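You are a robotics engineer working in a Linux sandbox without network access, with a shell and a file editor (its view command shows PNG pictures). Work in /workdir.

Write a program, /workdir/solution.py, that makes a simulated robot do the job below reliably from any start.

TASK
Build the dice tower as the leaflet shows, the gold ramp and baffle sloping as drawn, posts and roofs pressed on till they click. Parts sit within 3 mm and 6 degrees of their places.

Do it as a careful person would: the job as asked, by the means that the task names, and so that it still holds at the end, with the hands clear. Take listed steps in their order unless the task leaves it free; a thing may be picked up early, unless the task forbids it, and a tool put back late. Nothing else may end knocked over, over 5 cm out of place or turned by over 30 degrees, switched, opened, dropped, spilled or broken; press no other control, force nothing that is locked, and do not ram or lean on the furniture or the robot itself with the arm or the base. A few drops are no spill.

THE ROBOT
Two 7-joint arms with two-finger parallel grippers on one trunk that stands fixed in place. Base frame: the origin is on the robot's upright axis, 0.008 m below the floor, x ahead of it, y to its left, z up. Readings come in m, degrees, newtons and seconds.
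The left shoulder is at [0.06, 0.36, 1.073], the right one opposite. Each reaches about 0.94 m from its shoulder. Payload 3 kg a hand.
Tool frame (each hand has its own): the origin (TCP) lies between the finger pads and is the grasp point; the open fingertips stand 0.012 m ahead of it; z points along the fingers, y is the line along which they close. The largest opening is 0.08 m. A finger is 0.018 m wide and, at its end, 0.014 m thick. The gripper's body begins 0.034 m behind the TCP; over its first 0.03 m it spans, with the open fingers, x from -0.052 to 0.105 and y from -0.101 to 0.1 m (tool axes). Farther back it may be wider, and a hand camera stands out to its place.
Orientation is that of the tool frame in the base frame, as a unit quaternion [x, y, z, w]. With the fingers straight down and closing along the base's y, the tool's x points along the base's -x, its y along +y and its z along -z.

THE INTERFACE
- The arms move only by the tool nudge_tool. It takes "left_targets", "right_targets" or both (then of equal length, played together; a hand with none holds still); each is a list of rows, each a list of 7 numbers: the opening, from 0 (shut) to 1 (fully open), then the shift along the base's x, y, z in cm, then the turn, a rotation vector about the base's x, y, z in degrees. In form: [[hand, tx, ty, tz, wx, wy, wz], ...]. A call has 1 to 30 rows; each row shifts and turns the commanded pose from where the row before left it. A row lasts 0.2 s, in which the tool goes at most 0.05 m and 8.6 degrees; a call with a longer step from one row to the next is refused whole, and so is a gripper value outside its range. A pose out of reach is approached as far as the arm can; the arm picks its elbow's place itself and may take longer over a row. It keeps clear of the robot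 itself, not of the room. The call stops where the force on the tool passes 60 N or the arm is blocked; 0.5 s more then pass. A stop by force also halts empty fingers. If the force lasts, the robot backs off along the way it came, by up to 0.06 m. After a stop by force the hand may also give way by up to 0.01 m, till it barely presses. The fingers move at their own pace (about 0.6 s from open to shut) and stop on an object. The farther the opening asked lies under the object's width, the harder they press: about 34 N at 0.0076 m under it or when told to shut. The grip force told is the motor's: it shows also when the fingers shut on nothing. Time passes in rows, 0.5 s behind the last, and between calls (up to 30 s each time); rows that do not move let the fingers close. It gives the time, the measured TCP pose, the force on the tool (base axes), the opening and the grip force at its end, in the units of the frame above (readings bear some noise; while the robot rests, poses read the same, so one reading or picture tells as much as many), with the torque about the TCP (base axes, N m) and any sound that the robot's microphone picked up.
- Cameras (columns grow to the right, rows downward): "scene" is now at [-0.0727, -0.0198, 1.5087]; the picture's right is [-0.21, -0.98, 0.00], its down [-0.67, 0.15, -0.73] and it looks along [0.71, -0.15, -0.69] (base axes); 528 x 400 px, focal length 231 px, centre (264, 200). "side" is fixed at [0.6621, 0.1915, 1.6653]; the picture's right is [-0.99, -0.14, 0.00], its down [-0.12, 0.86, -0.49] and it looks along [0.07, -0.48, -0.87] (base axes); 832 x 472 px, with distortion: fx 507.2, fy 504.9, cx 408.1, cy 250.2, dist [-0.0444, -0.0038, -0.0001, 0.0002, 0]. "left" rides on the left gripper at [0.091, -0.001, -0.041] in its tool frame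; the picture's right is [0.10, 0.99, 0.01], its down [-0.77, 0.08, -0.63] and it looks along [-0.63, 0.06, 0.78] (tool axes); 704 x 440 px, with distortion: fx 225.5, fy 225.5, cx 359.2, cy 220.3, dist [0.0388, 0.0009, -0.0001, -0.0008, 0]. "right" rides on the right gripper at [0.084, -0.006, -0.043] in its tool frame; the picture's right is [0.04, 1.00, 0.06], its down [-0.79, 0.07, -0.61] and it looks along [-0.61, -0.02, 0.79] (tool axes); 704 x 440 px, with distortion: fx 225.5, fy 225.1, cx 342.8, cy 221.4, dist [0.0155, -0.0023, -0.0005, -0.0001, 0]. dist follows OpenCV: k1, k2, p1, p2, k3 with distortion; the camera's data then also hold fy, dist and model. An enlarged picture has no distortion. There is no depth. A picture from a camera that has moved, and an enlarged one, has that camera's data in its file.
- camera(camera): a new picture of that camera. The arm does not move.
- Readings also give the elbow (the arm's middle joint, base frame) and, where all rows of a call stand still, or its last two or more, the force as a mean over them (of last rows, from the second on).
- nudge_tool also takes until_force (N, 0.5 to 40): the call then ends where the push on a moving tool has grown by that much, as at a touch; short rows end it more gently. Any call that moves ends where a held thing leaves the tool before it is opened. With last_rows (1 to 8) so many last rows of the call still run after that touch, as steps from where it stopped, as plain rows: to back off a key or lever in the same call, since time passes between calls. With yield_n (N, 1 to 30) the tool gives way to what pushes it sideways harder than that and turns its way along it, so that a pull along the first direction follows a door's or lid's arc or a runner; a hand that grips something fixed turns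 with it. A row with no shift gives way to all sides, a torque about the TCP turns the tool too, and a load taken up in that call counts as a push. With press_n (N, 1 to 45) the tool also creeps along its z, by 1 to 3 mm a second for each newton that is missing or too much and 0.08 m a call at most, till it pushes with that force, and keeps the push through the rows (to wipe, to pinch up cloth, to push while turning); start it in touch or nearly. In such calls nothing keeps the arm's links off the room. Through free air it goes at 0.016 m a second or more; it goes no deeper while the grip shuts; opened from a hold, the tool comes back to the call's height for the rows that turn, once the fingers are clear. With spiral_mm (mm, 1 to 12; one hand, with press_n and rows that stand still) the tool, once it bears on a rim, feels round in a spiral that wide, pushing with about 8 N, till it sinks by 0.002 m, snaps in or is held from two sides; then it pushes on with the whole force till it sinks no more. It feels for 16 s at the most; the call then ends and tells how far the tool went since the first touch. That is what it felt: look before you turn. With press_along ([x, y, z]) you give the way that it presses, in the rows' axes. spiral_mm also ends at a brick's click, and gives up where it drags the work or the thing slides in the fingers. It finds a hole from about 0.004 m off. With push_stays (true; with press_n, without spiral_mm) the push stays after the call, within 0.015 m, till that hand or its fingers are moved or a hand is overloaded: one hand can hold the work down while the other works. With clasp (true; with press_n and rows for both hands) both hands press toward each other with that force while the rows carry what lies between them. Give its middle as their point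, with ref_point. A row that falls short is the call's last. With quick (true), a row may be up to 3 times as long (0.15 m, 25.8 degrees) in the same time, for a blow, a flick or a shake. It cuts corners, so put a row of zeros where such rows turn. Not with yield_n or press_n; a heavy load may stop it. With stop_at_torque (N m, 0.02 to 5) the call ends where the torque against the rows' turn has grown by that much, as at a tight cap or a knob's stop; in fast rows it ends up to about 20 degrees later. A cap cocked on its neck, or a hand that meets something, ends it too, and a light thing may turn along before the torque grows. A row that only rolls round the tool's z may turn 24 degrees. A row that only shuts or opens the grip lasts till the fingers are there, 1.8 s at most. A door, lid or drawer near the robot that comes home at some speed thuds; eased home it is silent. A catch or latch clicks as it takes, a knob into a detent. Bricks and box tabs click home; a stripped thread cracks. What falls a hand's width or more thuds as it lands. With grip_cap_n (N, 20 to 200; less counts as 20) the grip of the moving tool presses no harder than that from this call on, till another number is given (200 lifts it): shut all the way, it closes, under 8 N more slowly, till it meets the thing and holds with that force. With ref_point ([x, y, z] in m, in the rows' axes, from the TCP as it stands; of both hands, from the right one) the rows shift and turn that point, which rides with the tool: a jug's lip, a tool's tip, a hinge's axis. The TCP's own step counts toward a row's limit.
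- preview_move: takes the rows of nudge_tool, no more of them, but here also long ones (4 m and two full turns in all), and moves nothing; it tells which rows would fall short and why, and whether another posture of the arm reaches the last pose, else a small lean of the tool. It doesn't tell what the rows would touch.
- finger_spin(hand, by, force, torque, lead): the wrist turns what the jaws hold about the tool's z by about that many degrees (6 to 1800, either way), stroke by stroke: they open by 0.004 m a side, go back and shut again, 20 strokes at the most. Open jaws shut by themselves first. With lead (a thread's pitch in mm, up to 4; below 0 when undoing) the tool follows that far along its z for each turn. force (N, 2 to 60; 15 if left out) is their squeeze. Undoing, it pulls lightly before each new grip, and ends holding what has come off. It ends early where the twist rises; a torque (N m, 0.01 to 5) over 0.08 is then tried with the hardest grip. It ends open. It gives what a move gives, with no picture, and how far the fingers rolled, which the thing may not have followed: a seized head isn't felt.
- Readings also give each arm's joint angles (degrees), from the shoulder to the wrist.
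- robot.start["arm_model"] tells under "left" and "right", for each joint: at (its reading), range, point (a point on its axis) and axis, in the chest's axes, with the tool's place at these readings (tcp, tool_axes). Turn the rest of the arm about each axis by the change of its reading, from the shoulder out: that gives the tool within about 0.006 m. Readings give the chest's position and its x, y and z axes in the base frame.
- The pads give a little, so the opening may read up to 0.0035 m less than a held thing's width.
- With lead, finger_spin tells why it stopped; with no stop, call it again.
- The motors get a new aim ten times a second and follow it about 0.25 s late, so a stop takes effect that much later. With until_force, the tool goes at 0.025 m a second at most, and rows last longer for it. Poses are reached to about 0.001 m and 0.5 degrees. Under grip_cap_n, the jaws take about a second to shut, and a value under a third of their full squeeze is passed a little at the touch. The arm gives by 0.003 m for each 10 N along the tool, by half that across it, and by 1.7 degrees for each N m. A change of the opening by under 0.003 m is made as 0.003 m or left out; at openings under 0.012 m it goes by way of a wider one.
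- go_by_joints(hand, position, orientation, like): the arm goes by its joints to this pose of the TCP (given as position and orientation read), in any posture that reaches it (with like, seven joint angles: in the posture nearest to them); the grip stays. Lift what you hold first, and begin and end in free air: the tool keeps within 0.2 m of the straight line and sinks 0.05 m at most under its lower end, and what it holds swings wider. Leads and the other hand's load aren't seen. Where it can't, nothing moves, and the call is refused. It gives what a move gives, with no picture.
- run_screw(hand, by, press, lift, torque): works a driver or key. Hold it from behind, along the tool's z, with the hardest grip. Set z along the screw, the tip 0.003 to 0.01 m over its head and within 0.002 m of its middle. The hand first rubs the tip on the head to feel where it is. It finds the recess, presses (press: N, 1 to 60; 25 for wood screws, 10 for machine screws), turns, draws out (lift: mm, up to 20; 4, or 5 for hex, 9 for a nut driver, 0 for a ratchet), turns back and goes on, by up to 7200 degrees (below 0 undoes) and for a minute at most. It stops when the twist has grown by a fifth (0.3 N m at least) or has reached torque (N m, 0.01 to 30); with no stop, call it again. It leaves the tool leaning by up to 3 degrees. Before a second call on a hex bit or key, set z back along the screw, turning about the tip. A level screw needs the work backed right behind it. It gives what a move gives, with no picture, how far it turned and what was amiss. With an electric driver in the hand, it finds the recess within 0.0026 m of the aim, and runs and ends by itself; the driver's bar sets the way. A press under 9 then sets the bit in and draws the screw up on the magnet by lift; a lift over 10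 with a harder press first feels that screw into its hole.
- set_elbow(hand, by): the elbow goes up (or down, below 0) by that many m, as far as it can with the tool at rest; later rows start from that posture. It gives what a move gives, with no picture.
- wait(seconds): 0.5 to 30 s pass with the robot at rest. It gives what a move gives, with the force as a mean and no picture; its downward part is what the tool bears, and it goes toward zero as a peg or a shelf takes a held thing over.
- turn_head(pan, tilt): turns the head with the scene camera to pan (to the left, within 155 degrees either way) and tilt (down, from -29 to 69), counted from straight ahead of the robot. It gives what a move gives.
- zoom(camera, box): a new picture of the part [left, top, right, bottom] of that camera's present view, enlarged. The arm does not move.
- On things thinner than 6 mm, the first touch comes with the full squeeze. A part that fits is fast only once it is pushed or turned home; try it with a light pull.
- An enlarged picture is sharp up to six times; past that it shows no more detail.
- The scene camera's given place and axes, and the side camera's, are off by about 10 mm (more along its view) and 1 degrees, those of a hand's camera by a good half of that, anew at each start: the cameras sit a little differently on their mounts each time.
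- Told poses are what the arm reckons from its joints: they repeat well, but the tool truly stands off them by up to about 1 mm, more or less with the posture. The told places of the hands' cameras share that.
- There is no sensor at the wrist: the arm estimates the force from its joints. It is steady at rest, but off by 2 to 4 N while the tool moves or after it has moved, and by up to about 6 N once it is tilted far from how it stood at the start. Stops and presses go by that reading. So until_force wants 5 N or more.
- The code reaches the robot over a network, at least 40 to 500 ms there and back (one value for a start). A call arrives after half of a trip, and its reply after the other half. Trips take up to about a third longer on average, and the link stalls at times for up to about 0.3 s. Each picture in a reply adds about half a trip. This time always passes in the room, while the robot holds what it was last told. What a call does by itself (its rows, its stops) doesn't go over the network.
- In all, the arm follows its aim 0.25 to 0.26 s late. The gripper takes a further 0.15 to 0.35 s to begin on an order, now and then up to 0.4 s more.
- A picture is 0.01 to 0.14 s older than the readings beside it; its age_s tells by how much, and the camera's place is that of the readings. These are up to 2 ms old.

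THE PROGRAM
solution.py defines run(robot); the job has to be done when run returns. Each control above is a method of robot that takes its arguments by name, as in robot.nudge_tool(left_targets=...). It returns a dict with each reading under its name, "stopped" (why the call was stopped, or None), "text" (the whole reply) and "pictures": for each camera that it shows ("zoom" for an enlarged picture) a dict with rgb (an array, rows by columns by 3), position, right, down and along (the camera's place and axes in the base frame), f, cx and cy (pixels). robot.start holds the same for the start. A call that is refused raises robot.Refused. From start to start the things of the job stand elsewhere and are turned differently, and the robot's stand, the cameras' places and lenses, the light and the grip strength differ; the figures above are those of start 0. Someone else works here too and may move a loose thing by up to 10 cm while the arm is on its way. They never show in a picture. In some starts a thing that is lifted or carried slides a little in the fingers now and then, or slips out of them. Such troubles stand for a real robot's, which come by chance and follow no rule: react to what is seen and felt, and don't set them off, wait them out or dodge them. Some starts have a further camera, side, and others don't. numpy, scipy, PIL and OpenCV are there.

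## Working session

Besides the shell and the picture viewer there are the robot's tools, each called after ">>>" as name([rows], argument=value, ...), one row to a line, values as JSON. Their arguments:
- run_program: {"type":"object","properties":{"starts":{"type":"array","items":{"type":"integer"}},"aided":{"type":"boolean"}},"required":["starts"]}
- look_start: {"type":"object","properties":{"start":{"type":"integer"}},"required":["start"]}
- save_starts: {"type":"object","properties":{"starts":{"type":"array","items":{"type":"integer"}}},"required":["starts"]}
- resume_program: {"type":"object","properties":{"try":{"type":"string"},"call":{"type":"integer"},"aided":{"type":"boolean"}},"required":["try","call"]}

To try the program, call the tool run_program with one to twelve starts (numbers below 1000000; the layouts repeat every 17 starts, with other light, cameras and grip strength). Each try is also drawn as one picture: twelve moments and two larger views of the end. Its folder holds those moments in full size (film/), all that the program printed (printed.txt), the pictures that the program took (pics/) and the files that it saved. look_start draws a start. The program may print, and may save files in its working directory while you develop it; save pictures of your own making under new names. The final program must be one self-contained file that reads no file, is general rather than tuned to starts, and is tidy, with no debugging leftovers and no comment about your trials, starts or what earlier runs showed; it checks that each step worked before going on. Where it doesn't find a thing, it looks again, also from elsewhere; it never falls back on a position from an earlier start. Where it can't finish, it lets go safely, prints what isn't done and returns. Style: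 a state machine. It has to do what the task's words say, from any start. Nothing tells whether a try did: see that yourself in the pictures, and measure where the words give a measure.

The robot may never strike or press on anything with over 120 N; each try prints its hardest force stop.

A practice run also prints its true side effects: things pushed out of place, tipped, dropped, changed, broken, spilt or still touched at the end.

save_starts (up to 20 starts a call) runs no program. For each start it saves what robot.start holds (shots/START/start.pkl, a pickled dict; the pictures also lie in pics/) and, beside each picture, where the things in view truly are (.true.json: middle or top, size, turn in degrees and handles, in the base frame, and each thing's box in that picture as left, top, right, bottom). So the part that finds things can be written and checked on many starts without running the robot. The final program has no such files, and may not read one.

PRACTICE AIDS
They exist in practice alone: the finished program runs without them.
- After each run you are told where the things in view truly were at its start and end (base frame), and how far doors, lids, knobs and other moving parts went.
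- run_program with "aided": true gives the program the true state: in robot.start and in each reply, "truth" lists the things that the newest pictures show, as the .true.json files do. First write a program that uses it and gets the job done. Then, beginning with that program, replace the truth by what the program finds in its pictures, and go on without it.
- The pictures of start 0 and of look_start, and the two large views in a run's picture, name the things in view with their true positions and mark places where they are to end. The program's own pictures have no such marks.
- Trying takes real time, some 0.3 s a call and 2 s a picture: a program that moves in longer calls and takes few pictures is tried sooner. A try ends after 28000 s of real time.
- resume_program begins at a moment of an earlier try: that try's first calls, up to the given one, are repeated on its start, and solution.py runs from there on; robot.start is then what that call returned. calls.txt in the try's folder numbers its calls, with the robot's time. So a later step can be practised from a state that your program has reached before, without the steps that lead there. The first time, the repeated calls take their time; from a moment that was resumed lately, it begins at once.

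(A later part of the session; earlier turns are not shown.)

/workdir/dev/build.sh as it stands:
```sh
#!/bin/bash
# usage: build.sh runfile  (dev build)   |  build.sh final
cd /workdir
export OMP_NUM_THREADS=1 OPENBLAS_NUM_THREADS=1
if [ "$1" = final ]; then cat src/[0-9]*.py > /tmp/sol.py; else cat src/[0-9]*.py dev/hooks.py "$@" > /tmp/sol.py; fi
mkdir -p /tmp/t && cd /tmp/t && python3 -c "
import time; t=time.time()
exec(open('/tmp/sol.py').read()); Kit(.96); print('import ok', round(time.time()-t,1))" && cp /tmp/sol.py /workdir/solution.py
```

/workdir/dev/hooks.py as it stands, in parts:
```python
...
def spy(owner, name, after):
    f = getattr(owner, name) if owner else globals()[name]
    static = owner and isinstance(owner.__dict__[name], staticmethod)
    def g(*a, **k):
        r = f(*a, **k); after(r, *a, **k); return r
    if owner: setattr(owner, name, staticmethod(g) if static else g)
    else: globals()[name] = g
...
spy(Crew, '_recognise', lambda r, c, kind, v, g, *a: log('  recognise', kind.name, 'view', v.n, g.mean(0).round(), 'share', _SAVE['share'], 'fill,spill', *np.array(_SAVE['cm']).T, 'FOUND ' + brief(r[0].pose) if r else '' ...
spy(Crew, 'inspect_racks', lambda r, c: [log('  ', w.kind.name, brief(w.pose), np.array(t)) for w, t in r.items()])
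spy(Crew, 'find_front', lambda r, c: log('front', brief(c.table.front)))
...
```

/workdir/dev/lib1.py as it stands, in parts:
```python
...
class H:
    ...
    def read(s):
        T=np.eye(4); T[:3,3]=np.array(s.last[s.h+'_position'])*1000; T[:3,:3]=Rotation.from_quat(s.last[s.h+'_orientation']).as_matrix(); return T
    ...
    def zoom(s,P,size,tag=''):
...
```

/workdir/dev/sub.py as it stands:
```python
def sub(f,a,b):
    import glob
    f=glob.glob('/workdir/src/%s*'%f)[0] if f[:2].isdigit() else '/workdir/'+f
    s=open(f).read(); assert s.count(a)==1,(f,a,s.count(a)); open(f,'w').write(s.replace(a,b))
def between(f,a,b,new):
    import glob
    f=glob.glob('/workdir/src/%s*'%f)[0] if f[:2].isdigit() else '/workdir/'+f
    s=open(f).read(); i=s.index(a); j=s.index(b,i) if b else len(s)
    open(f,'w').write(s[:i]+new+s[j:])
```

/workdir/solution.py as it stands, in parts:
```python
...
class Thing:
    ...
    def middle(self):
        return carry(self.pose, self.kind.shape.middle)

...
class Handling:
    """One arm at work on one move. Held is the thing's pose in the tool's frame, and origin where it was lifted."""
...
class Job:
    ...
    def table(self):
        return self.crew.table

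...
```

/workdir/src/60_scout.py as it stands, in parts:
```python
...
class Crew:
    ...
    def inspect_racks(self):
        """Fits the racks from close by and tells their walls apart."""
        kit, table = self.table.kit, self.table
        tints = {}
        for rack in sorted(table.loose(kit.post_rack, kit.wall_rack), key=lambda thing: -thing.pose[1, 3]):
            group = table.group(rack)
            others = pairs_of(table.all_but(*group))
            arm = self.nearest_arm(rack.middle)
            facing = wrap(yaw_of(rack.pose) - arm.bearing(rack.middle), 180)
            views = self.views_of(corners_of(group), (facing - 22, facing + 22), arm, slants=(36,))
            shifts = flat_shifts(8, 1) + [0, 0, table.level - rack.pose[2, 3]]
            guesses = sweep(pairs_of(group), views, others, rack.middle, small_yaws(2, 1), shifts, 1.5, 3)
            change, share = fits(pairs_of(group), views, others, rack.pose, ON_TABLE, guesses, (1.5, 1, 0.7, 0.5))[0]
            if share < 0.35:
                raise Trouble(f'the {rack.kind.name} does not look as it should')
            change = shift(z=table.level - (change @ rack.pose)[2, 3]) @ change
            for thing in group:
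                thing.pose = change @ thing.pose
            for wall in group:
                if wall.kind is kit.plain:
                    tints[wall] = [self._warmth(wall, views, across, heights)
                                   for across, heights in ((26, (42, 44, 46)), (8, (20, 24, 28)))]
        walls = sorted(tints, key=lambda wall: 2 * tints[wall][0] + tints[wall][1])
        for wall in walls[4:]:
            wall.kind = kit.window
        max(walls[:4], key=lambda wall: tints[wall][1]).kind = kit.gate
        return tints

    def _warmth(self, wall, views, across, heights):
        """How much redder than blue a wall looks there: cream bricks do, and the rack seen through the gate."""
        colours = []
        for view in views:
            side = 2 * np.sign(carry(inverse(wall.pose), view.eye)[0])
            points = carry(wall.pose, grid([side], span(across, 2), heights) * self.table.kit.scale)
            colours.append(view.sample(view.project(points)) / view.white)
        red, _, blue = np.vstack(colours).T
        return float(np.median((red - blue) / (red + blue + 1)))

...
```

```bash
cd /workdir && export OMP_NUM_THREADS=1 OPENBLAS_NUM_THREADS=1; if grep -q "return tints" src/60_scout.py; then cat > /tmp/e.py <<'P'
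exec(open('/workdir/dev/sub.py').read())
sub('60','''        walls = sorted(tints,''','''        self._tell_walls_apart(tints)

    def _tell_walls_apart(self, tints):
        """The window walls are cream. Of the grey ones, the gate wall lets the rack show through its middle."""
        kit = self.table.kit
        walls = sorted(tints,''')
sub('60','        return tints\n','')
sub('60','"""How much redder than blue a wall looks there: cream bricks do, and the rack seen through the gate."""','"""How much redder than blue a wall looks there."""')
sub('dev/hooks.py',"spy(Crew, 'inspect_racks', lambda r, c: [","spy(Crew, '_tell_walls_apart', lambda _, c, r: [")
P
python3 /tmp/e.py; fi; dev/build.sh final && grep -c "" solution.py && grep -nE "open\(|pickle|truth|log\(" solution.py; ps aux | grep -E "t_site|t_rescue" | grep -v grep | wc -l
```

```text
import ok 3.1
2411
0
```

>>> run_program(starts=[2000,2001,2002,2003,2004,2005,2006,2007,2008,2009,2010,2011])

```text
start 2000: the program ran to its end; ended at 1382 s after 602 calls; force stops 0; side effects: none; picture: runs/028_start2000/film.png
truly, at the start (base frame, m): tower courtyard middle [0.754, -0.109, 0.76], turned -65.0 degrees; dice ramp middle [0.874, -0.228, 0.761], turned -114.0 degrees; gate wall middle [0.851, -0.365, 0.773], turned -89.0 degrees; window wall middle [0.726, -0.368, 0.773], turned -89.0 degrees; plain wall middle [0.757, 0.103, 0.773], turned -89.0 degrees; window wall middle [0.768, -0.367, 0.773], turned -89.0 degrees; plain wall middle [0.799, 0.104, 0.773], turned -89.0 degrees; window wall middle [0.84, 0.105, 0.773], turned -89.0 degrees; plain wall middle [0.715, 0.102, 0.773], turned -89.0 degrees; window wall middle [0.809, -0.366, 0.773], turned -89.0 degrees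; dice baffle middle [0.652, 0.246, 0.76], turned -65.0 degrees; battlement crown middle [0.81, -0.53, 0.755], turned -115.0 degrees; grooved post middle [0.718, 0.002, 0.811], turned -89.0 degrees; grooved post middle [0.759, 0.003, 0.811], turned -89.0 degrees; grooved post middle [0.801, 0.004, 0.811], turned -89.0 degrees; grooved post middle [0.843, 0.005, 0.811], turned -89.0 degrees
truly, at the end (base frame, m): tower courtyard middle [0.609, -0.105, 0.76], turned 3.0 degrees; dice ramp middle [0.606, -0.063, 0.772], turned 3.0 degrees; gate wall middle [0.608, -0.099, 0.785], turned -177.0 degrees; window wall middle [0.609, -0.099, 0.836], turned -177.0 degrees; plain wall middle [0.605, -0.027, 0.785], turned 3.0 degrees; window wall middle [0.643, -0.061, 0.836], turned -87.0 degrees; plain wall middle [0.571, -0.065, 0.785], turned -87.0 degrees; window wall middle [0.605, -0.027, 0.836], turned -177.0 degrees; plain wall middle [0.643, -0.061, 0.785], turned -87.0 degrees; window wall middle [0.571, -0.065, 0.836], turned -87.0 degrees; dice baffle middle [0.607, -0.062, 0.823], turned 3.0 degrees; battlement crown middle [0.607, -0.063, 0.869], turned -87.0 degrees; grooved post middle [0.569, -0.029, 0.813], turned 3.0 degrees; grooved post middle [0.572, -0.101, 0.813], turned -177.0 degrees; grooved post middle [0.644, -0.097, 0.813], turned -177.0 degrees; grooved post middle [0.641, -0.025, 0.813], turned -177.0 degrees

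start 2001: the program ran to its end; ended at 1267 s after 595 calls; force stops 0; side effects: none; picture: runs/028_start2001/film.png
truly, at the start (base frame, m): tower courtyard middle [0.828, -0.161, 0.749], turned -83.0 degrees; dice ramp middle [0.911, 0.165, 0.75], turned -76.0 degrees; gate wall middle [0.791, -0.403, 0.762], turned -91.0 degrees; window wall middle [0.708, -0.401, 0.762], turned -91.0 degrees; plain wall middle [0.833, -0.404, 0.762], turned 89.0 degrees; window wall middle [0.75, -0.402, 0.762], turned -91.0 degrees; plain wall middle [0.761, 0.068, 0.762], turned -91.0 degrees; window wall middle [0.844, 0.066, 0.762], turned -91.0 degrees; plain wall middle [0.72, 0.069, 0.762], turned -91.0 degrees; window wall middle [0.803, 0.067, 0.762], turned 89.0 degrees; dice baffle middle [0.72, 0.211, 0.749], turned -129.0 degrees; battlement crown middle [0.63, -0.521, 0.744], turned -96.0 degrees; grooved post middle [0.717, -0.031, 0.799], turned -91.0 degrees; grooved post middle [0.759, -0.032, 0.799], turned -91.0 degrees; grooved post middle [0.8, -0.033, 0.799], turned -91.0 degrees; grooved post middle [0.842, -0.034, 0.799], turned -91.0 degrees
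truly, at the end (base frame, m): tower courtyard middle [0.612, -0.056, 0.749], turned 180.0 degrees; dice ramp middle [0.611, -0.099, 0.761], turned 180.0 degrees; gate wall middle [0.612, -0.062, 0.773], turned 180.0 degrees; window wall middle [0.576, -0.098, 0.824], turned -91.0 degrees; plain wall middle [0.611, -0.135, 0.773], turned 0.0 degrees; window wall middle [0.611, -0.134, 0.824], turned 180.0 degrees; plain wall middle [0.647, -0.099, 0.773], turned -90.0 degrees; window wall middle [0.612, -0.062, 0.824], turned 180.0 degrees; plain wall middle [0.576, -0.099, 0.773], turned -90.0 degrees; window wall middle [0.647, -0.099, 0.824], turned 90.0 degrees; dice baffle middle [0.612, -0.098, 0.811], turned 179.0 degrees; battlement crown middle [0.612, -0.099, 0.858], turned -1.0 degrees; grooved post middle [0.575, -0.134, 0.801], turned -1.0 degrees; grooved post middle [0.576, -0.062, 0.801], turned 0.0 degrees; grooved post middle [0.648, -0.063, 0.801], turned -1.0 degrees; grooved post middle [0.647, -0.135, 0.801], turned 0.0 degrees

start 2002: the program ran to its end; ended at 1249 s after 605 calls; force stops 0; side effects: none; picture: runs/028_start2002/film.png
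truly, at the start (base frame, m): tower courtyard middle [0.684, -0.159, 0.76], turned -95.0 degrees; dice ramp middle [0.84, 0.163, 0.761], turned -73.0 degrees; gate wall middle [0.816, -0.425, 0.773], turned 88.0 degrees; window wall middle [0.692, -0.421, 0.773], turned -92.0 degrees; plain wall middle [0.79, 0.046, 0.773], turned -92.0 degrees; window wall middle [0.749, 0.047, 0.773], turned -92.0 degrees; plain wall middle [0.734, -0.423, 0.773], turned -92.0 degrees; window wall middle [0.775, -0.424, 0.773], turned -92.0 degrees; plain wall middle [0.832, 0.044, 0.773], turned -92.0 degrees; window wall middle [0.708, 0.048, 0.773], turned 88.0 degrees; dice baffle middle [0.607, 0.11, 0.76], turned -117.0 degrees; battlement crown middle [0.637, -0.606, 0.755], turned -111.0 degrees; grooved post middle [0.705, -0.052, 0.81], turned -92.0 degrees; grooved post middle [0.746, -0.053, 0.81], turned -92.0 degrees; grooved post middle [0.787, -0.054, 0.81], turned -92.0 degrees; grooved post middle [0.828, -0.056, 0.81], turned -92.0 degrees
truly, at the end (base frame, m): tower courtyard middle [0.595, -0.177, 0.76], turned -5.0 degrees; dice ramp middle [0.598, -0.135, 0.772], turned -5.0 degrees; gate wall middle [0.596, -0.17, 0.785], turned -4.0 degrees; window wall middle [0.596, -0.17, 0.835], turned 176.0 degrees; plain wall middle [0.563, -0.132, 0.785], turned -95.0 degrees; window wall middle [0.563, -0.132, 0.835], turned -95.0 degrees; plain wall middle [0.634, -0.138, 0.785], turned -94.0 degrees; window wall middle [0.634, -0.138, 0.835], turned -95.0 degrees; plain wall middle [0.602, -0.099, 0.785], turned -4.0 degrees; window wall middle [0.602, -0.099, 0.835], turned 176.0 degrees; dice baffle middle [0.598, -0.135, 0.822], turned -4.0 degrees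; battlement crown middle [0.599, -0.135, 0.868], turned -4.0 degrees; grooved post middle [0.56, -0.167, 0.812], turned -5.0 degrees; grooved post middle [0.631, -0.173, 0.812], turned -5.0 degrees; grooved post middle [0.566, -0.096, 0.812], turned -5.0 degrees; grooved post middle [0.637, -0.102, 0.812], turned -5.0 degrees

start 2003: the program ran to its end; ended at 1193 s after 553 calls; force stops 0; side effects: none; picture: runs/028_start2003/film.png
truly, at the start (base frame, m): tower courtyard middle [0.784, -0.204, 0.751], turned -78.0 degrees; dice ramp middle [0.784, 0.087, 0.752], turned -53.0 degrees; gate wall middle [0.847, -0.004, 0.764], turned 84.0 degrees; window wall middle [0.671, -0.458, 0.764], turned -96.0 degrees; plain wall middle [0.797, -0.472, 0.764], turned 84.0 degrees; window wall middle [0.713, -0.463, 0.764], turned -96.0 degrees; plain wall middle [0.755, -0.467, 0.764], turned 84.0 degrees; window wall middle [0.805, 0.0, 0.764], turned 84.0 degrees; plain wall middle [0.721, 0.009, 0.764], turned 84.0 degrees; window wall middle [0.763, 0.005, 0.764], turned 84.0 degrees; dice baffle middle [0.647, 0.121, 0.751], turned -87.0 degrees; battlement crown middle [0.704, -0.59, 0.746], turned -116.0 degrees; grooved post middle [0.71, -0.09, 0.802], turned -96.0 degrees; grooved post middle [0.752, -0.095, 0.802], turned -96.0 degrees; grooved post middle [0.794, -0.099, 0.802], turned -96.0 degrees; grooved post middle [0.836, -0.104, 0.802], turned -96.0 degrees
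truly, at the end (base frame, m): tower courtyard middle [0.609, -0.074, 0.751], turned 170.0 degrees; dice ramp middle [0.602, -0.117, 0.763], turned 170.0 degrees; gate wall middle [0.608, -0.081, 0.776], turned 170.0 degrees; window wall middle [0.595, -0.152, 0.828], turned 170.0 degrees; plain wall middle [0.637, -0.123, 0.776], turned 79.0 degrees; window wall middle [0.637, -0.123, 0.828], turned -100.0 degrees; plain wall middle [0.595, -0.152, 0.776], turned -10.0 degrees; window wall middle [0.608, -0.08, 0.828], turned -10.0 degrees; plain wall middle [0.566, -0.11, 0.776], turned 80.0 degrees; window wall middle [0.565, -0.11, 0.828], turned 79.0 degrees; dice baffle middle [0.601, -0.116, 0.814], turned 170.0 degrees; battlement crown middle [0.601, -0.117, 0.862], turned -100.0 degrees; grooved post middle [0.559, -0.146, 0.804], turned -100.0 degrees; grooved post middle [0.644, -0.087, 0.804], turned -11.0 degrees; grooved post middle [0.572, -0.074, 0.804], turned -10.0 degrees; grooved post middle [0.631, -0.159, 0.804], turned -11.0 degrees

start 2004: the program ran to its end; ended at 1450 s after 612 calls; force stops 0; side effects: none; picture: runs/028_start2004/film.png
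truly, at the start (base frame, m): tower courtyard middle [0.824, -0.146, 0.764], turned -125.0 degrees; dice ramp middle [0.888, 0.175, 0.765], turned -70.0 degrees; gate wall middle [0.865, 0.08, 0.778], turned -91.0 degrees; window wall middle [0.727, -0.388, 0.778], turned -91.0 degrees; plain wall middle [0.779, 0.082, 0.778], turned -91.0 degrees; window wall middle [0.77, -0.388, 0.778], turned -91.0 degrees; plain wall middle [0.822, 0.081, 0.778], turned -91.0 degrees; window wall middle [0.736, 0.082, 0.778], turned 89.0 degrees; plain wall middle [0.813, -0.389, 0.778], turned 89.0 degrees; window wall middle [0.856, -0.39, 0.778], turned -91.0 degrees; dice baffle middle [0.695, 0.194, 0.764], turned -77.0 degrees; battlement crown middle [0.696, -0.53, 0.758], turned -91.0 degrees; grooved post middle [0.734, -0.018, 0.816], turned -91.0 degrees; grooved post middle [0.777, -0.018, 0.816], turned -91.0 degrees; grooved post middle [0.82, -0.019, 0.816], turned -91.0 degrees; grooved post middle [0.863, -0.02, 0.816], turned -91.0 degrees
truly, at the end (base frame, m): tower courtyard middle [0.639, 0.0, 0.764], turned 175.0 degrees; dice ramp middle [0.636, -0.044, 0.777], turned 176.0 degrees; gate wall middle [0.639, -0.007, 0.789], turned -4.0 degrees; window wall middle [0.599, -0.041, 0.842], turned -95.0 degrees; plain wall middle [0.673, -0.047, 0.789], turned -95.0 degrees; window wall middle [0.632, -0.081, 0.842], turned 176.0 degrees; plain wall middle [0.598, -0.041, 0.789], turned -95.0 degrees; window wall middle [0.639, -0.008, 0.842], turned 175.0 degrees; plain wall middle [0.633, -0.081, 0.789], turned -4.0 degrees; window wall middle [0.672, -0.047, 0.842], turned -94.0 degrees; dice baffle middle [0.636, -0.044, 0.828], turned 176.0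 degrees; battlement crown middle [0.636, -0.045, 0.877], turned -4.0 degrees; grooved post middle [0.676, -0.01, 0.818], turned -5.0 degrees; grooved post middle [0.601, -0.004, 0.818], turned -4.0 degrees; grooved post middle [0.596, -0.078, 0.818], turned 175.0 degrees; grooved post middle [0.67, -0.084, 0.818], turned -4.0 degrees

start 2005: the program ran to its end; ended at 1195 s after 593 calls; force stops 0; side effects: none; picture: runs/028_start2005/film.png
truly, at the start (base frame, m): tower courtyard middle [0.716, -0.285, 0.76], turned -101.0 degrees; dice ramp middle [0.899, 0.089, 0.761], turned -83.0 degrees; gate wall middle [0.722, -0.055, 0.773], turned -100.0 degrees; window wall middle [0.637, -0.518, 0.773], turned -100.0 degrees; plain wall middle [0.762, -0.062, 0.773], turned -100.0 degrees; window wall middle [0.718, -0.532, 0.773], turned -100.0 degrees; plain wall middle [0.678, -0.525, 0.773], turned 80.0 degrees; window wall middle [0.802, -0.07, 0.773], turned 80.0 degrees; plain wall middle [0.758, -0.539, 0.773], turned 80.0 degrees; window wall middle [0.842, -0.077, 0.773], turned 80.0 degrees; dice baffle middle [0.722, 0.049, 0.76], turned -132.0 degrees; battlement crown middle [0.74, -0.69, 0.755], turned -78.0 degrees; grooved post middle [0.704, -0.154, 0.81], turned -100.0 degrees; grooved post middle [0.744, -0.161, 0.81], turned -100.0 degrees; grooved post middle [0.784, -0.168, 0.81], turned -100.0 degrees; grooved post middle [0.824, -0.175, 0.81], turned -100.0 degrees
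truly, at the end (base frame, m): tower courtyard middle [0.591, -0.139, 0.76], turned 169.0 degrees; dice ramp middle [0.584, -0.18, 0.772], turned 169.0 degrees; gate wall middle [0.59, -0.146, 0.784], turned 169.0 degrees; window wall middle [0.577, -0.215, 0.835], turned 169.0 degrees; plain wall middle [0.618, -0.187, 0.784], turned -101.0 degrees; window wall middle [0.618, -0.187, 0.835], turned -101.0 degrees; plain wall middle [0.549, -0.173, 0.784], turned 79.0 degrees; window wall middle [0.549, -0.173, 0.835], turned 79.0 degrees; plain wall middle [0.577, -0.215, 0.784], turned 169.0 degrees; window wall middle [0.59, -0.146, 0.834], turned 169.0 degrees; dice baffle middle [0.583, -0.18, 0.822], turned 169.0 degrees; battlement crown middle [0.584, -0.18, 0.867], turned -11.0 degrees; grooved post middle [0.542, -0.208, 0.812], turned -101.0 degrees; grooved post middle [0.625, -0.152, 0.812], turned -11.0 degrees; grooved post middle [0.611, -0.221, 0.812], turned -11.0 degrees; grooved post middle [0.556, -0.139, 0.812], turned -11.0 degrees

start 2006: the program ran to its end; ended at 1275 s after 558 calls; force stops 0; side effects: none; picture: runs/028_start2006/film.png
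truly, at the start (base frame, m): tower courtyard middle [0.769, -0.309, 0.762], turned -90.0 degrees; dice ramp middle [0.793, -0.009, 0.763], turned -112.0 degrees; gate wall middle [0.699, -0.572, 0.776], turned 76.0 degrees; window wall middle [0.616, -0.551, 0.776], turned -104.0 degrees; plain wall middle [0.658, -0.561, 0.776], turned -104.0 degrees; window wall middle [0.729, -0.095, 0.776], turned -104.0 degrees; plain wall middle [0.741, -0.582, 0.776], turned -104.0 degrees; window wall middle [0.771, -0.105, 0.776], turned 76.0 degrees; plain wall middle [0.854, -0.126, 0.776], turned -104.0 degrees; window wall middle [0.813, -0.115, 0.776], turned -104.0 degrees; dice baffle middle [0.705, 0.052, 0.762], turned -115.0 degrees; battlement crown middle [0.697, -0.77, 0.757], turned -121.0 degrees; grooved post middle [0.705, -0.192, 0.814], turned -104.0 degrees; grooved post middle [0.747, -0.202, 0.814], turned -104.0 degrees; grooved post middle [0.789, -0.212, 0.814], turned -104.0 degrees; grooved post middle [0.83, -0.223, 0.814], turned -104.0 degrees
truly, at the end (base frame, m): tower courtyard middle [0.684, -0.339, 0.762], turned -91.0 degrees; dice ramp middle [0.728, -0.34, 0.775], turned -91.0 degrees; gate wall middle [0.69, -0.339, 0.787], turned 89.0 degrees; window wall middle [0.765, -0.34, 0.84], turned -91.0 degrees; plain wall middle [0.727, -0.377, 0.788], turned 179.0 degrees; window wall middle [0.691, -0.339, 0.84], turned -91.0 degrees; plain wall middle [0.765, -0.34, 0.788], turned -90.0 degrees; window wall middle [0.728, -0.302, 0.84], turned -1.0 degrees; plain wall middle [0.728, -0.303, 0.788], turned 179.0 degrees; window wall middle [0.727, -0.376, 0.84], turned 179.0 degrees; dice baffle middle [0.727, -0.339, 0.827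], turned -90.0 degrees; battlement crown middle [0.728, -0.339, 0.875], turned -91.0 degrees; grooved post middle [0.764, -0.377, 0.816], turned 179.0 degrees; grooved post middle [0.691, -0.302, 0.816], turned -1.0 degrees; grooved post middle [0.765, -0.303, 0.816], turned -1.0 degrees; grooved post middle [0.69, -0.376, 0.816], turned -91.0 degrees

start 2007: the program ran to its end; ended at 6863 s after 3705 calls; force stops 2, the hardest at 60 N; side effects: none; picture: runs/028_start2007/film.png
truly, at the start (base frame, m): tower courtyard middle [0.784, -0.042, 0.75], turned -90.0 degrees; dice ramp middle [0.862, 0.29, 0.751], turned -48.0 degrees; gate wall middle [0.778, 0.162, 0.764], turned 96.0 degrees; window wall middle [0.735, 0.158, 0.764], turned 96.0 degrees; plain wall middle [0.738, -0.314, 0.764], turned 96.0 degrees; window wall middle [0.821, 0.167, 0.764], turned 96.0 degrees; plain wall middle [0.692, 0.154, 0.764], turned 96.0 degrees; window wall middle [0.823, -0.305, 0.764], turned -84.0 degrees; plain wall middle [0.781, -0.31, 0.764], turned 96.0 degrees; window wall middle [0.866, -0.301, 0.764], turned -84.0 degrees; dice baffle middle [0.662, 0.271, 0.75], turned -49.0 degrees; battlement crown middle [0.779, -0.455, 0.745], turned -98.0 degrees; grooved post middle [0.702, 0.055, 0.802], turned -84.0 degrees; grooved post middle [0.745, 0.059, 0.802], turned -84.0 degrees; grooved post middle [0.788, 0.063, 0.802], turned -84.0 degrees; grooved post middle [0.83, 0.067, 0.802], turned -84.0 degrees
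truly, at the end (base frame, m): tower courtyard middle [0.626, -0.061, 0.75], turned -4.0 degrees; dice ramp middle [0.628, -0.017, 0.763], turned -4.0 degrees; gate wall middle [0.626, -0.054, 0.775], turned 177.0 degrees; window wall middle [0.631, 0.02, 0.828], turned 176.0 degrees; plain wall middle [0.665, -0.02, 0.775], turned 86.0 degrees; window wall middle [0.592, -0.014, 0.828], turned 86.0 degrees; plain wall middle [0.631, 0.02, 0.775], turned 177.0 degrees; window wall middle [0.665, -0.02, 0.828], turned -94.0 degrees; plain wall middle [0.591, -0.015, 0.775], turned 86.0 degrees; window wall middle [0.626, -0.054, 0.828], turned -5.0 degrees; dice baffle middle [0.628, -0.017, 0.814], turned -5.0 degrees; battlement crown middle [0.629, -0.017, 0.863], turned -4.0 degrees; grooved post middle [0.663, -0.056, 0.804], turned -94.0 degrees; grooved post middle [0.589, -0.051, 0.804], turned 177.0 degrees; grooved post middle [0.594, 0.023, 0.804], turned 176.0 degrees; grooved post middle [0.668, 0.018, 0.804], turned 176.0 degrees
The tower is not finished: the roof does not go into its seat. Not fitted: roof.

start 2008: the program ran to its end; ended at 1241 s after 597 calls; force stops 0; side effects: none; picture: runs/028_start2008/film.png
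truly, at the start (base frame, m): tower courtyard middle [0.769, 0.025, 0.751], turned -61.0 degrees; dice ramp middle [0.756, 0.439, 0.752], turned -83.0 degrees; gate wall middle [0.818, -0.2, 0.764], turned -77.0 degrees; window wall middle [0.777, -0.209, 0.764], turned -77.0 degrees; plain wall middle [0.9, -0.182, 0.764], turned 103.0 degrees; window wall middle [0.675, 0.25, 0.764], turned -77.0 degrees; plain wall middle [0.757, 0.268, 0.764], turned -77.0 degrees; window wall middle [0.859, -0.191, 0.764], turned -77.0 degrees; plain wall middle [0.716, 0.259, 0.764], turned 103.0 degrees; window wall middle [0.798, 0.277, 0.764], turned -77.0 degrees; dice baffle middle [0.604, 0.332, 0.751], turned -40.0 degrees; battlement crown middle [0.865, -0.327, 0.746], turned -67.0 degrees; grooved post middle [0.697, 0.152, 0.802], turned -77.0 degrees; grooved post middle [0.738, 0.161, 0.802], turned -77.0 degrees; grooved post middle [0.778, 0.171, 0.802], turned -77.0 degrees; grooved post middle [0.819, 0.18, 0.802], turned -77.0 degrees
truly, at the end (base frame, m): tower courtyard middle [0.603, 0.078, 0.751], turned -167.0 degrees; dice ramp middle [0.613, 0.036, 0.763], turned -167.0 degrees; gate wall middle [0.605, 0.072, 0.776], turned -167.0 degrees; window wall middle [0.621, 0.002, 0.827], turned -167.0 degrees; plain wall middle [0.621, 0.001, 0.776], turned 13.0 degrees; window wall middle [0.577, 0.029, 0.827], turned -77.0 degrees; plain wall middle [0.648, 0.045, 0.776], turned -77.0 degrees; window wall middle [0.604, 0.072, 0.827], turned 13.0 degrees; plain wall middle [0.578, 0.029, 0.776], turned 103.0 degrees; window wall middle [0.648, 0.045, 0.827], turned -77.0 degrees; dice baffle middle [0.613, 0.038, 0.814], turned -167.0 degrees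; battlement crown middle [0.613, 0.036, 0.861], turned -77.0 degrees; grooved post middle [0.569, 0.064, 0.804], turned -77.0 degrees; grooved post middle [0.64, 0.08, 0.804], turned -167.0 degrees; grooved post middle [0.656, 0.01, 0.804], turned -167.0 degrees; grooved post middle [0.586, -0.007, 0.804], turned -167.0 degrees

start 2009: the program ran to its end; ended at 1155 s after 594 calls; force stops 0; side effects: none; picture: runs/028_start2009/film.png
truly, at the start (base frame, m): tower courtyard middle [0.828, -0.185, 0.749], turned -131.0 degrees; dice ramp middle [0.783, 0.135, 0.75], turned -86.0 degrees; gate wall middle [0.814, 0.046, 0.762], turned -91.0 degrees; window wall middle [0.855, 0.045, 0.762], turned -91.0 degrees; plain wall middle [0.773, 0.047, 0.762], turned -91.0 degrees; window wall middle [0.762, -0.423, 0.762], turned -91.0 degrees; plain wall middle [0.721, -0.422, 0.762], turned -91.0 degrees; window wall middle [0.803, -0.424, 0.762], turned -91.0 degrees; plain wall middle [0.732, 0.048, 0.762], turned -91.0 degrees; window wall middle [0.844, -0.425, 0.762], turned -91.0 degrees; dice baffle middle [0.637, 0.152, 0.749], turned -101.0 degrees; battlement crown middle [0.731, -0.574, 0.743], turned -107.0 degrees; grooved post middle [0.73, -0.052, 0.798], turned -91.0 degrees; grooved post middle [0.771, -0.053, 0.798], turned -91.0 degrees; grooved post middle [0.812, -0.054, 0.798], turned -91.0 degrees; grooved post middle [0.853, -0.055, 0.798], turned -91.0 degrees
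truly, at the end (base frame, m): tower courtyard middle [0.627, -0.031, 0.749], turned 178.0 degrees; dice ramp middle [0.625, -0.072, 0.761], turned 178.0 degrees; gate wall middle [0.627, -0.037, 0.773], turned 178.0 degrees; window wall middle [0.627, -0.037, 0.823], turned 178.0 degrees; plain wall middle [0.66, -0.074, 0.773], turned -93.0 degrees; window wall middle [0.59, -0.071, 0.823], turned -93.0 degrees; plain wall middle [0.623, -0.108, 0.773], turned 178.0 degrees; window wall middle [0.624, -0.108, 0.823], turned 177.0 degrees; plain wall middle [0.59, -0.071, 0.773], turned -93.0 degrees; window wall middle [0.661, -0.074, 0.823], turned -92.0 degrees; dice baffle middle [0.625, -0.071, 0.81], turned 177.0 degrees; battlement crown middle [0.625, -0.072, 0.856], turned -2.0 degrees; grooved post middle [0.591, -0.036, 0.8], turned -2.0 degrees; grooved post middle [0.588, -0.106, 0.8], turned -2.0 degrees; grooved post middle [0.662, -0.039, 0.8], turned -2.0 degrees; grooved post middle [0.659, -0.109, 0.8], turned -2.0 degrees

start 2010: the program ran to its end; ended at 2900 s after 1209 calls; force stops 0; side effects: none; picture: runs/028_start2010/film.png
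truly, at the start (base frame, m): tower courtyard middle [0.712, -0.355, 0.747], turned -97.0 degrees; dice ramp middle [0.899, -0.118, 0.748], turned -77.0 degrees; gate wall middle [0.83, -0.133, 0.76], turned 76.0 degrees; window wall middle [0.589, -0.557, 0.76], turned -104.0 degrees; plain wall middle [0.788, -0.122, 0.76], turned 76.0 degrees; window wall middle [0.746, -0.112, 0.76], turned 76.0 degrees; plain wall middle [0.631, -0.567, 0.76], turned -104.0 degrees; window wall middle [0.673, -0.578, 0.76], turned -104.0 degrees; plain wall middle [0.704, -0.101, 0.76], turned 76.0 degrees; window wall middle [0.715, -0.589, 0.76], turned -104.0 degrees; dice baffle middle [0.738, 0.02, 0.747], turned -65.0 degrees; battlement crown middle [0.728, -0.748, 0.741], turned -102.0 degrees; grooved post middle [0.68, -0.198, 0.799], turned -104.0 degrees; grooved post middle [0.722, -0.209, 0.799], turned -104.0 degrees; grooved post middle [0.764, -0.219, 0.799], turned -104.0 degrees; grooved post middle [0.805, -0.23, 0.799], turned -104.0 degrees
truly, at the end (base frame, m): tower courtyard middle [0.695, -0.34, 0.747], turned -143.0 degrees; dice ramp middle [0.722, -0.375, 0.759], turned -143.0 degrees; gate wall middle [0.7, -0.346, 0.772], turned 37.0 degrees; window wall middle [0.692, -0.398, 0.825], turned -53.0 degrees; plain wall middle [0.744, -0.405, 0.772], turned 37.0 degrees; window wall middle [0.699, -0.346, 0.825], turned 37.0 degrees; plain wall middle [0.692, -0.398, 0.772], turned -53.0 degrees; window wall middle [0.745, -0.405, 0.825], turned -143.0 degrees; plain wall middle [0.751, -0.353, 0.772], turned 127.0 degrees; window wall middle [0.751, -0.353, 0.825], turned -53.0 degrees; dice baffle middle [0.721, -0.375, 0.811], turned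 -143.0 degrees; battlement crown middle [0.721, -0.375, 0.86], turned -143.0 degrees; grooved post middle [0.669, -0.368, 0.801], turned -143.0 degrees; grooved post middle [0.774, -0.382, 0.801], turned -53.0 degrees; grooved post middle [0.729, -0.323, 0.801], turned -53.0 degrees; grooved post middle [0.715, -0.428, 0.801], turned -143.0 degrees

start 2011: the program ran to its end; ended at 1284 s after 575 calls; force stops 0; side effects: none; picture: runs/028_start2011/film.png
truly, at the start (base frame, m): tower courtyard middle [0.741, -0.26, 0.764], turned -90.0 degrees; dice ramp middle [0.885, 0.114, 0.765], turned -77.0 degrees; gate wall middle [0.79, -0.5, 0.777], turned -98.0 degrees; window wall middle [0.814, -0.029, 0.777], turned 82.0 degrees; plain wall middle [0.707, -0.488, 0.777], turned 82.0 degrees; window wall middle [0.856, -0.034, 0.777], turned -98.0 degrees; plain wall middle [0.665, -0.482, 0.777], turned 82.0 degrees; window wall middle [0.749, -0.494, 0.777], turned -98.0 degrees; plain wall middle [0.772, -0.023, 0.777], turned 82.0 degrees; window wall middle [0.73, -0.017, 0.777], turned -98.0 degrees; dice baffle middle [0.782, 0.118, 0.764], turned -103.0 degrees; battlement crown middle [0.642, -0.658, 0.759], turned -137.0 degrees; grooved post middle [0.717, -0.116, 0.815], turned -98.0 degrees; grooved post middle [0.758, -0.122, 0.815], turned -98.0 degrees; grooved post middle [0.8, -0.128, 0.815], turned -98.0 degrees; grooved post middle [0.842, -0.133, 0.815], turned -98.0 degrees
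truly, at the end (base frame, m): tower courtyard middle [0.602, -0.183, 0.764], turned -9.0 degrees; dice ramp middle [0.608, -0.139, 0.776], turned -9.0 degrees; gate wall middle [0.603, -0.176, 0.789], turned 171.0 degrees; window wall middle [0.644, -0.145, 0.841], turned 81.0 degrees; plain wall middle [0.614, -0.104, 0.789], turned -9.0 degrees; window wall middle [0.614, -0.104, 0.841], turned -9.0 degrees; plain wall middle [0.645, -0.145, 0.789], turned 81.0 degrees; window wall middle [0.603, -0.176, 0.841], turned 171.0 degrees; plain wall middle [0.572, -0.134, 0.789], turned 81.0 degrees; window wall middle [0.572, -0.134, 0.841], turned -99.0 degrees; dice baffle middle [0.608, -0.14, 0.827], turned -9.0 degrees; battlement crown middle [0.608, -0.14, 0.875], turned -99.0 degrees; grooved post middle [0.65, -0.109, 0.817], turned -99.0 degrees; grooved post middle [0.639, -0.181, 0.817], turned -9.0 degrees; grooved post middle [0.578, -0.098, 0.817], turned -9.0 degrees; grooved post middle [0.567, -0.17, 0.817], turned -9.0 degrees
```

```bash
cd /workdir && cp solution.py /tmp/final_028.py; ls runs/028_start2007 runs/028_start2007/film; ls runs/028_start2007/pics | wc -l; ls runs/028_start2007/pics | tail -4; tail -3 runs/028_start2007/calls.txt | cut -c1-300; python3 -c "
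from PIL import Image; import glob
print(Image.open('runs/028_start2007/film.png').size,[Image.open(f).size for f in sorted(glob.glob('runs/028_start2007/film/*.png'))[-3:]])"; df -h /workdir | tail -1
```

```text
runs/028_start2007:
calls.txt
film
film.png
pics
printed.txt
solution.py

runs/028_start2007/film:
00_0s.png
01_132s.png
02_291s.png
03_646s.png
04_1219s.png
05_1679s.png
06_2328s.png
07_2865s.png
08_3955s.png
09_5416s.png
10_6002s.png
11_6863s.png
1824
996_zoom.json
996_zoom.png
997_zoom.json
997_zoom.png
3703 6857.1 s nudge_tool
3704 6861.1 s nudge_tool
3705 6862.9 s nudge_tool
(1280, 1000) [(640, 400), (640, 400), (640, 400)]
/dev/vda        252G  8.6G   73G  11% /
```

View /workdir/runs/028_start2007/film.png

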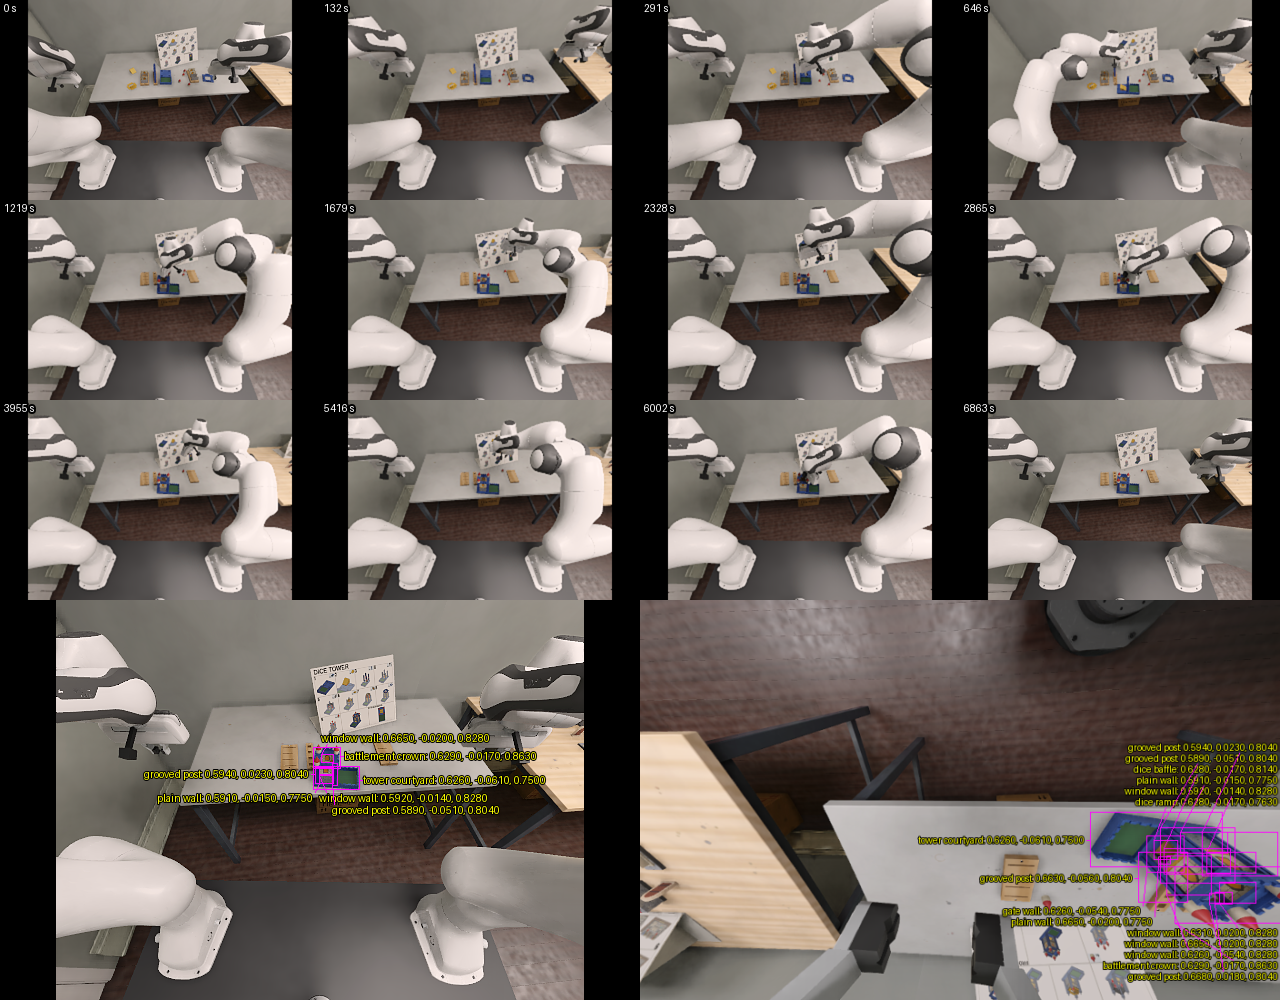

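```bash
cd /workdir && cat > dev/pv.py <<'P'
import sys,glob,json,numpy as np
from PIL import Image,ImageDraw
# pv.py run cols scale n n n-m ...
r,cols,k=sys.argv[1],int(sys.argv[2]),float(sys.argv[3]); F={int(f.split('/')[-1].split('_')[0]):f for f in glob.glob('/workdir/runs/%s/pics/*zoom.png'%r)}
ns=[n for a in sys.argv[4:] for n in range(int(a.split('-')[0]),int(a.split('-')[-1])+1) if n in F]
w,h=int(704*k),int(440*k); out=Image.new('RGB',(w*cols,h*-(-len(ns)//cols)))
for i,n in enumerate(ns):
    im=Image.open(F[n]).convert('RGB').resize((w,h),Image.LANCZOS); ImageDraw.Draw(im).text((2,2),str(n),fill=(255,255,0)); out.paste(im,(i%cols*w,i//cols*h))
out.save('/tmp/v.png'); print(out.size,len(ns))
P
python3 dev/pv.py 028_start2007 6 .3 560-660; sed -n '575,640p' runs/028_start2007/calls.txt | cut -c1-100 | tr '\n' ';' | sed 's/ s nudge_tool/n/g; s/ s zoom/z/g'; grep -vE "s (nudge_tool|zoom)$" runs/028_start2007/calls.txt | head -5
```

```text
(1266, 660) 26
575 1217.5z;576 1219.5n;577 1220.2n;578 1222.7n;579 1224.9n;580 1227.4n;581 1230.4n;582 1232.2n;583 1233.4n;584 1235.0n;585 1238.3n;586 1238.4z;587 1241.7n;588 1241.8z;589 1243.1n;590 1243.9n;591 1247.1n;592 1247.9n;593 1248.7n;594 1250.3n;595 1252.1n;596 1256.9n;597 1256.9z;598 1257.5z;599 1260.2n;600 1260.3z;601 1260.6z;602 1262.5n;603 1265.0n;604 1266.8n;605 1269.5n;606 1272.7n;607 1274.7n;608 1275.9n;609 1277.5n;610 1284.2n;611 1286.6n;612 1286.7z;613 1289.9n;614 1290.0z;615 1291.5n;616 1294.8n;617 1295.6n;618 1296.4n;619 1298.0n;620 1299.6n;621 1306.2n;622 1310.6n;623 1310.7z;624 1311.3z;625 1313.9n;626 1314.0z;627 1314.2z;628 1316.1n;629 1316.9n;630 1317.7n;631 1318.5n;632 1319.3n;633 1321.7n;634 1323.4n;635 1325.8n;636 1328.4n;637 1330.2n;638 1331.4n;639 1331.5z;640 1331.7z;
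```

View /tmp/v.png

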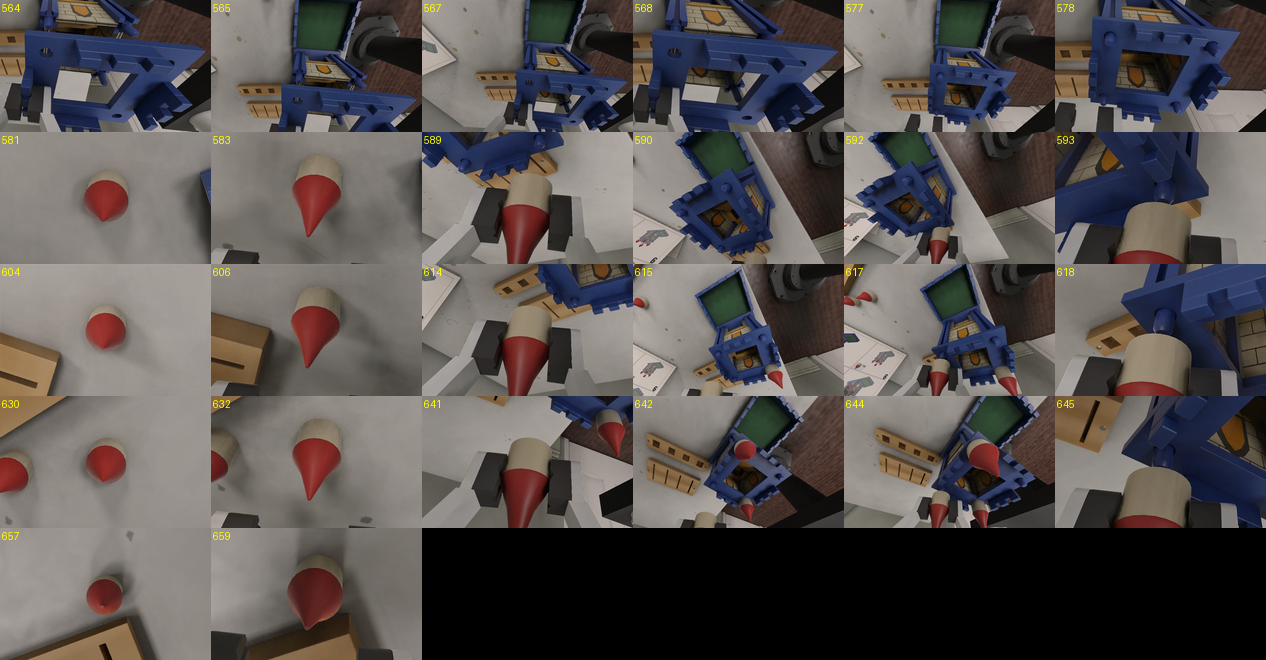

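```bash
cd /workdir && python3 dev/pv.py 028_start2007 5 .38 660-740; ls runs/028_start2007/pics | sort -n | sed -n '400,403p'; cat runs/028_start2007/pics/657_zoom.json | cut -c1-400
```

```text
(1335, 668) 16
618_zoom.png
630_zoom.json
630_zoom.png
632_zoom.json
{"position": [0.9007, -0.177, 1.0118], "right": [0.9616, -0.271, -0.0447], "down": [-0.2641, -0.9568, 0.1218], "along": [-0.0757, -0.1053, -0.9915], "f": 1301.8, "cx": 379.6, "cy": 49.3, "age_s": 0.111}
```

View /tmp/v.png

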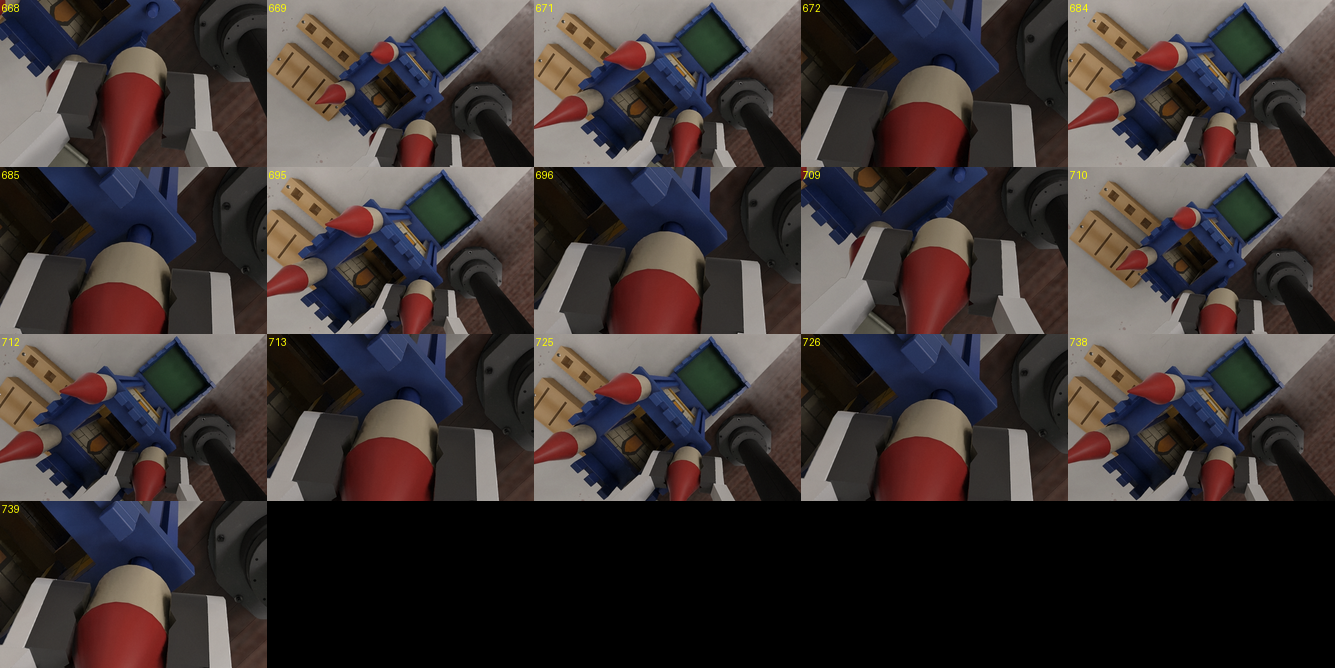

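```bash
cd /workdir && for d in runs/028_*; do echo -n "${d#*start} $(date -r $d/solution.py +%H:%M)-$(date -r $d/film.png +%H:%M); "; done; echo; cat > /tmp/cap.py <<'P'


CAP = 5000
_insert = Handling.insert
def _once(h):
    try: _insert(h)
    except Trouble as e:
        if 'roof does not go' in str(e): raise RuntimeError(str(e))
        raise
Handling.insert = _once
P
dev/build.sh dev/run_job.py /tmp/cap.py
cat > dev/ends.py <<'P'
import sys,glob,numpy as np,cv2
from PIL import Image,ImageDraw
ds=sorted(glob.glob('/workdir/runs/%s*'%sys.argv[1])); out=Image.new('RGB',(6*230,230*-(-len(ds)//6)))
for i,d in enumerate(ds):
    im=Image.open(sorted(glob.glob(d+'/film/*.png'))[-1]).convert('RGB'); a=np.array(im).astype(float)
    m=cv2.GaussianBlur(((a[...,2]>1.35*a[...,0])&(a[...,2]>1.2*a[...,1])&(a[...,2]>40)).astype(np.float32),(0,0),12); y,x=np.unravel_index(m.argmax(),m.shape); h=38
    c=im.crop((x-h,y-h-6,x+h,y+h-6)).resize((230,230),Image.LANCZOS); ImageDraw.Draw(c).text((2,2),d.split('start')[1],fill=(255,0,0)); out.paste(c,(i%6*230,i//6*230))
out.save('/tmp/v.png')
P
python3 dev/ends.py 028
```

```text
2000 04:51-00:00; 2001 04:49-00:00; 2002 04:50-00:00; 2003 04:49-00:00; 2004 04:50-00:00; 2005 04:50-00:00; 2006 04:49-00:00; 2007 04:50-00:00; 2008 04:51-00:00; 2009 04:51-00:00; 2010 04:51-00:00; 2011 04:49-00:00; 
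import ok 3.2
```

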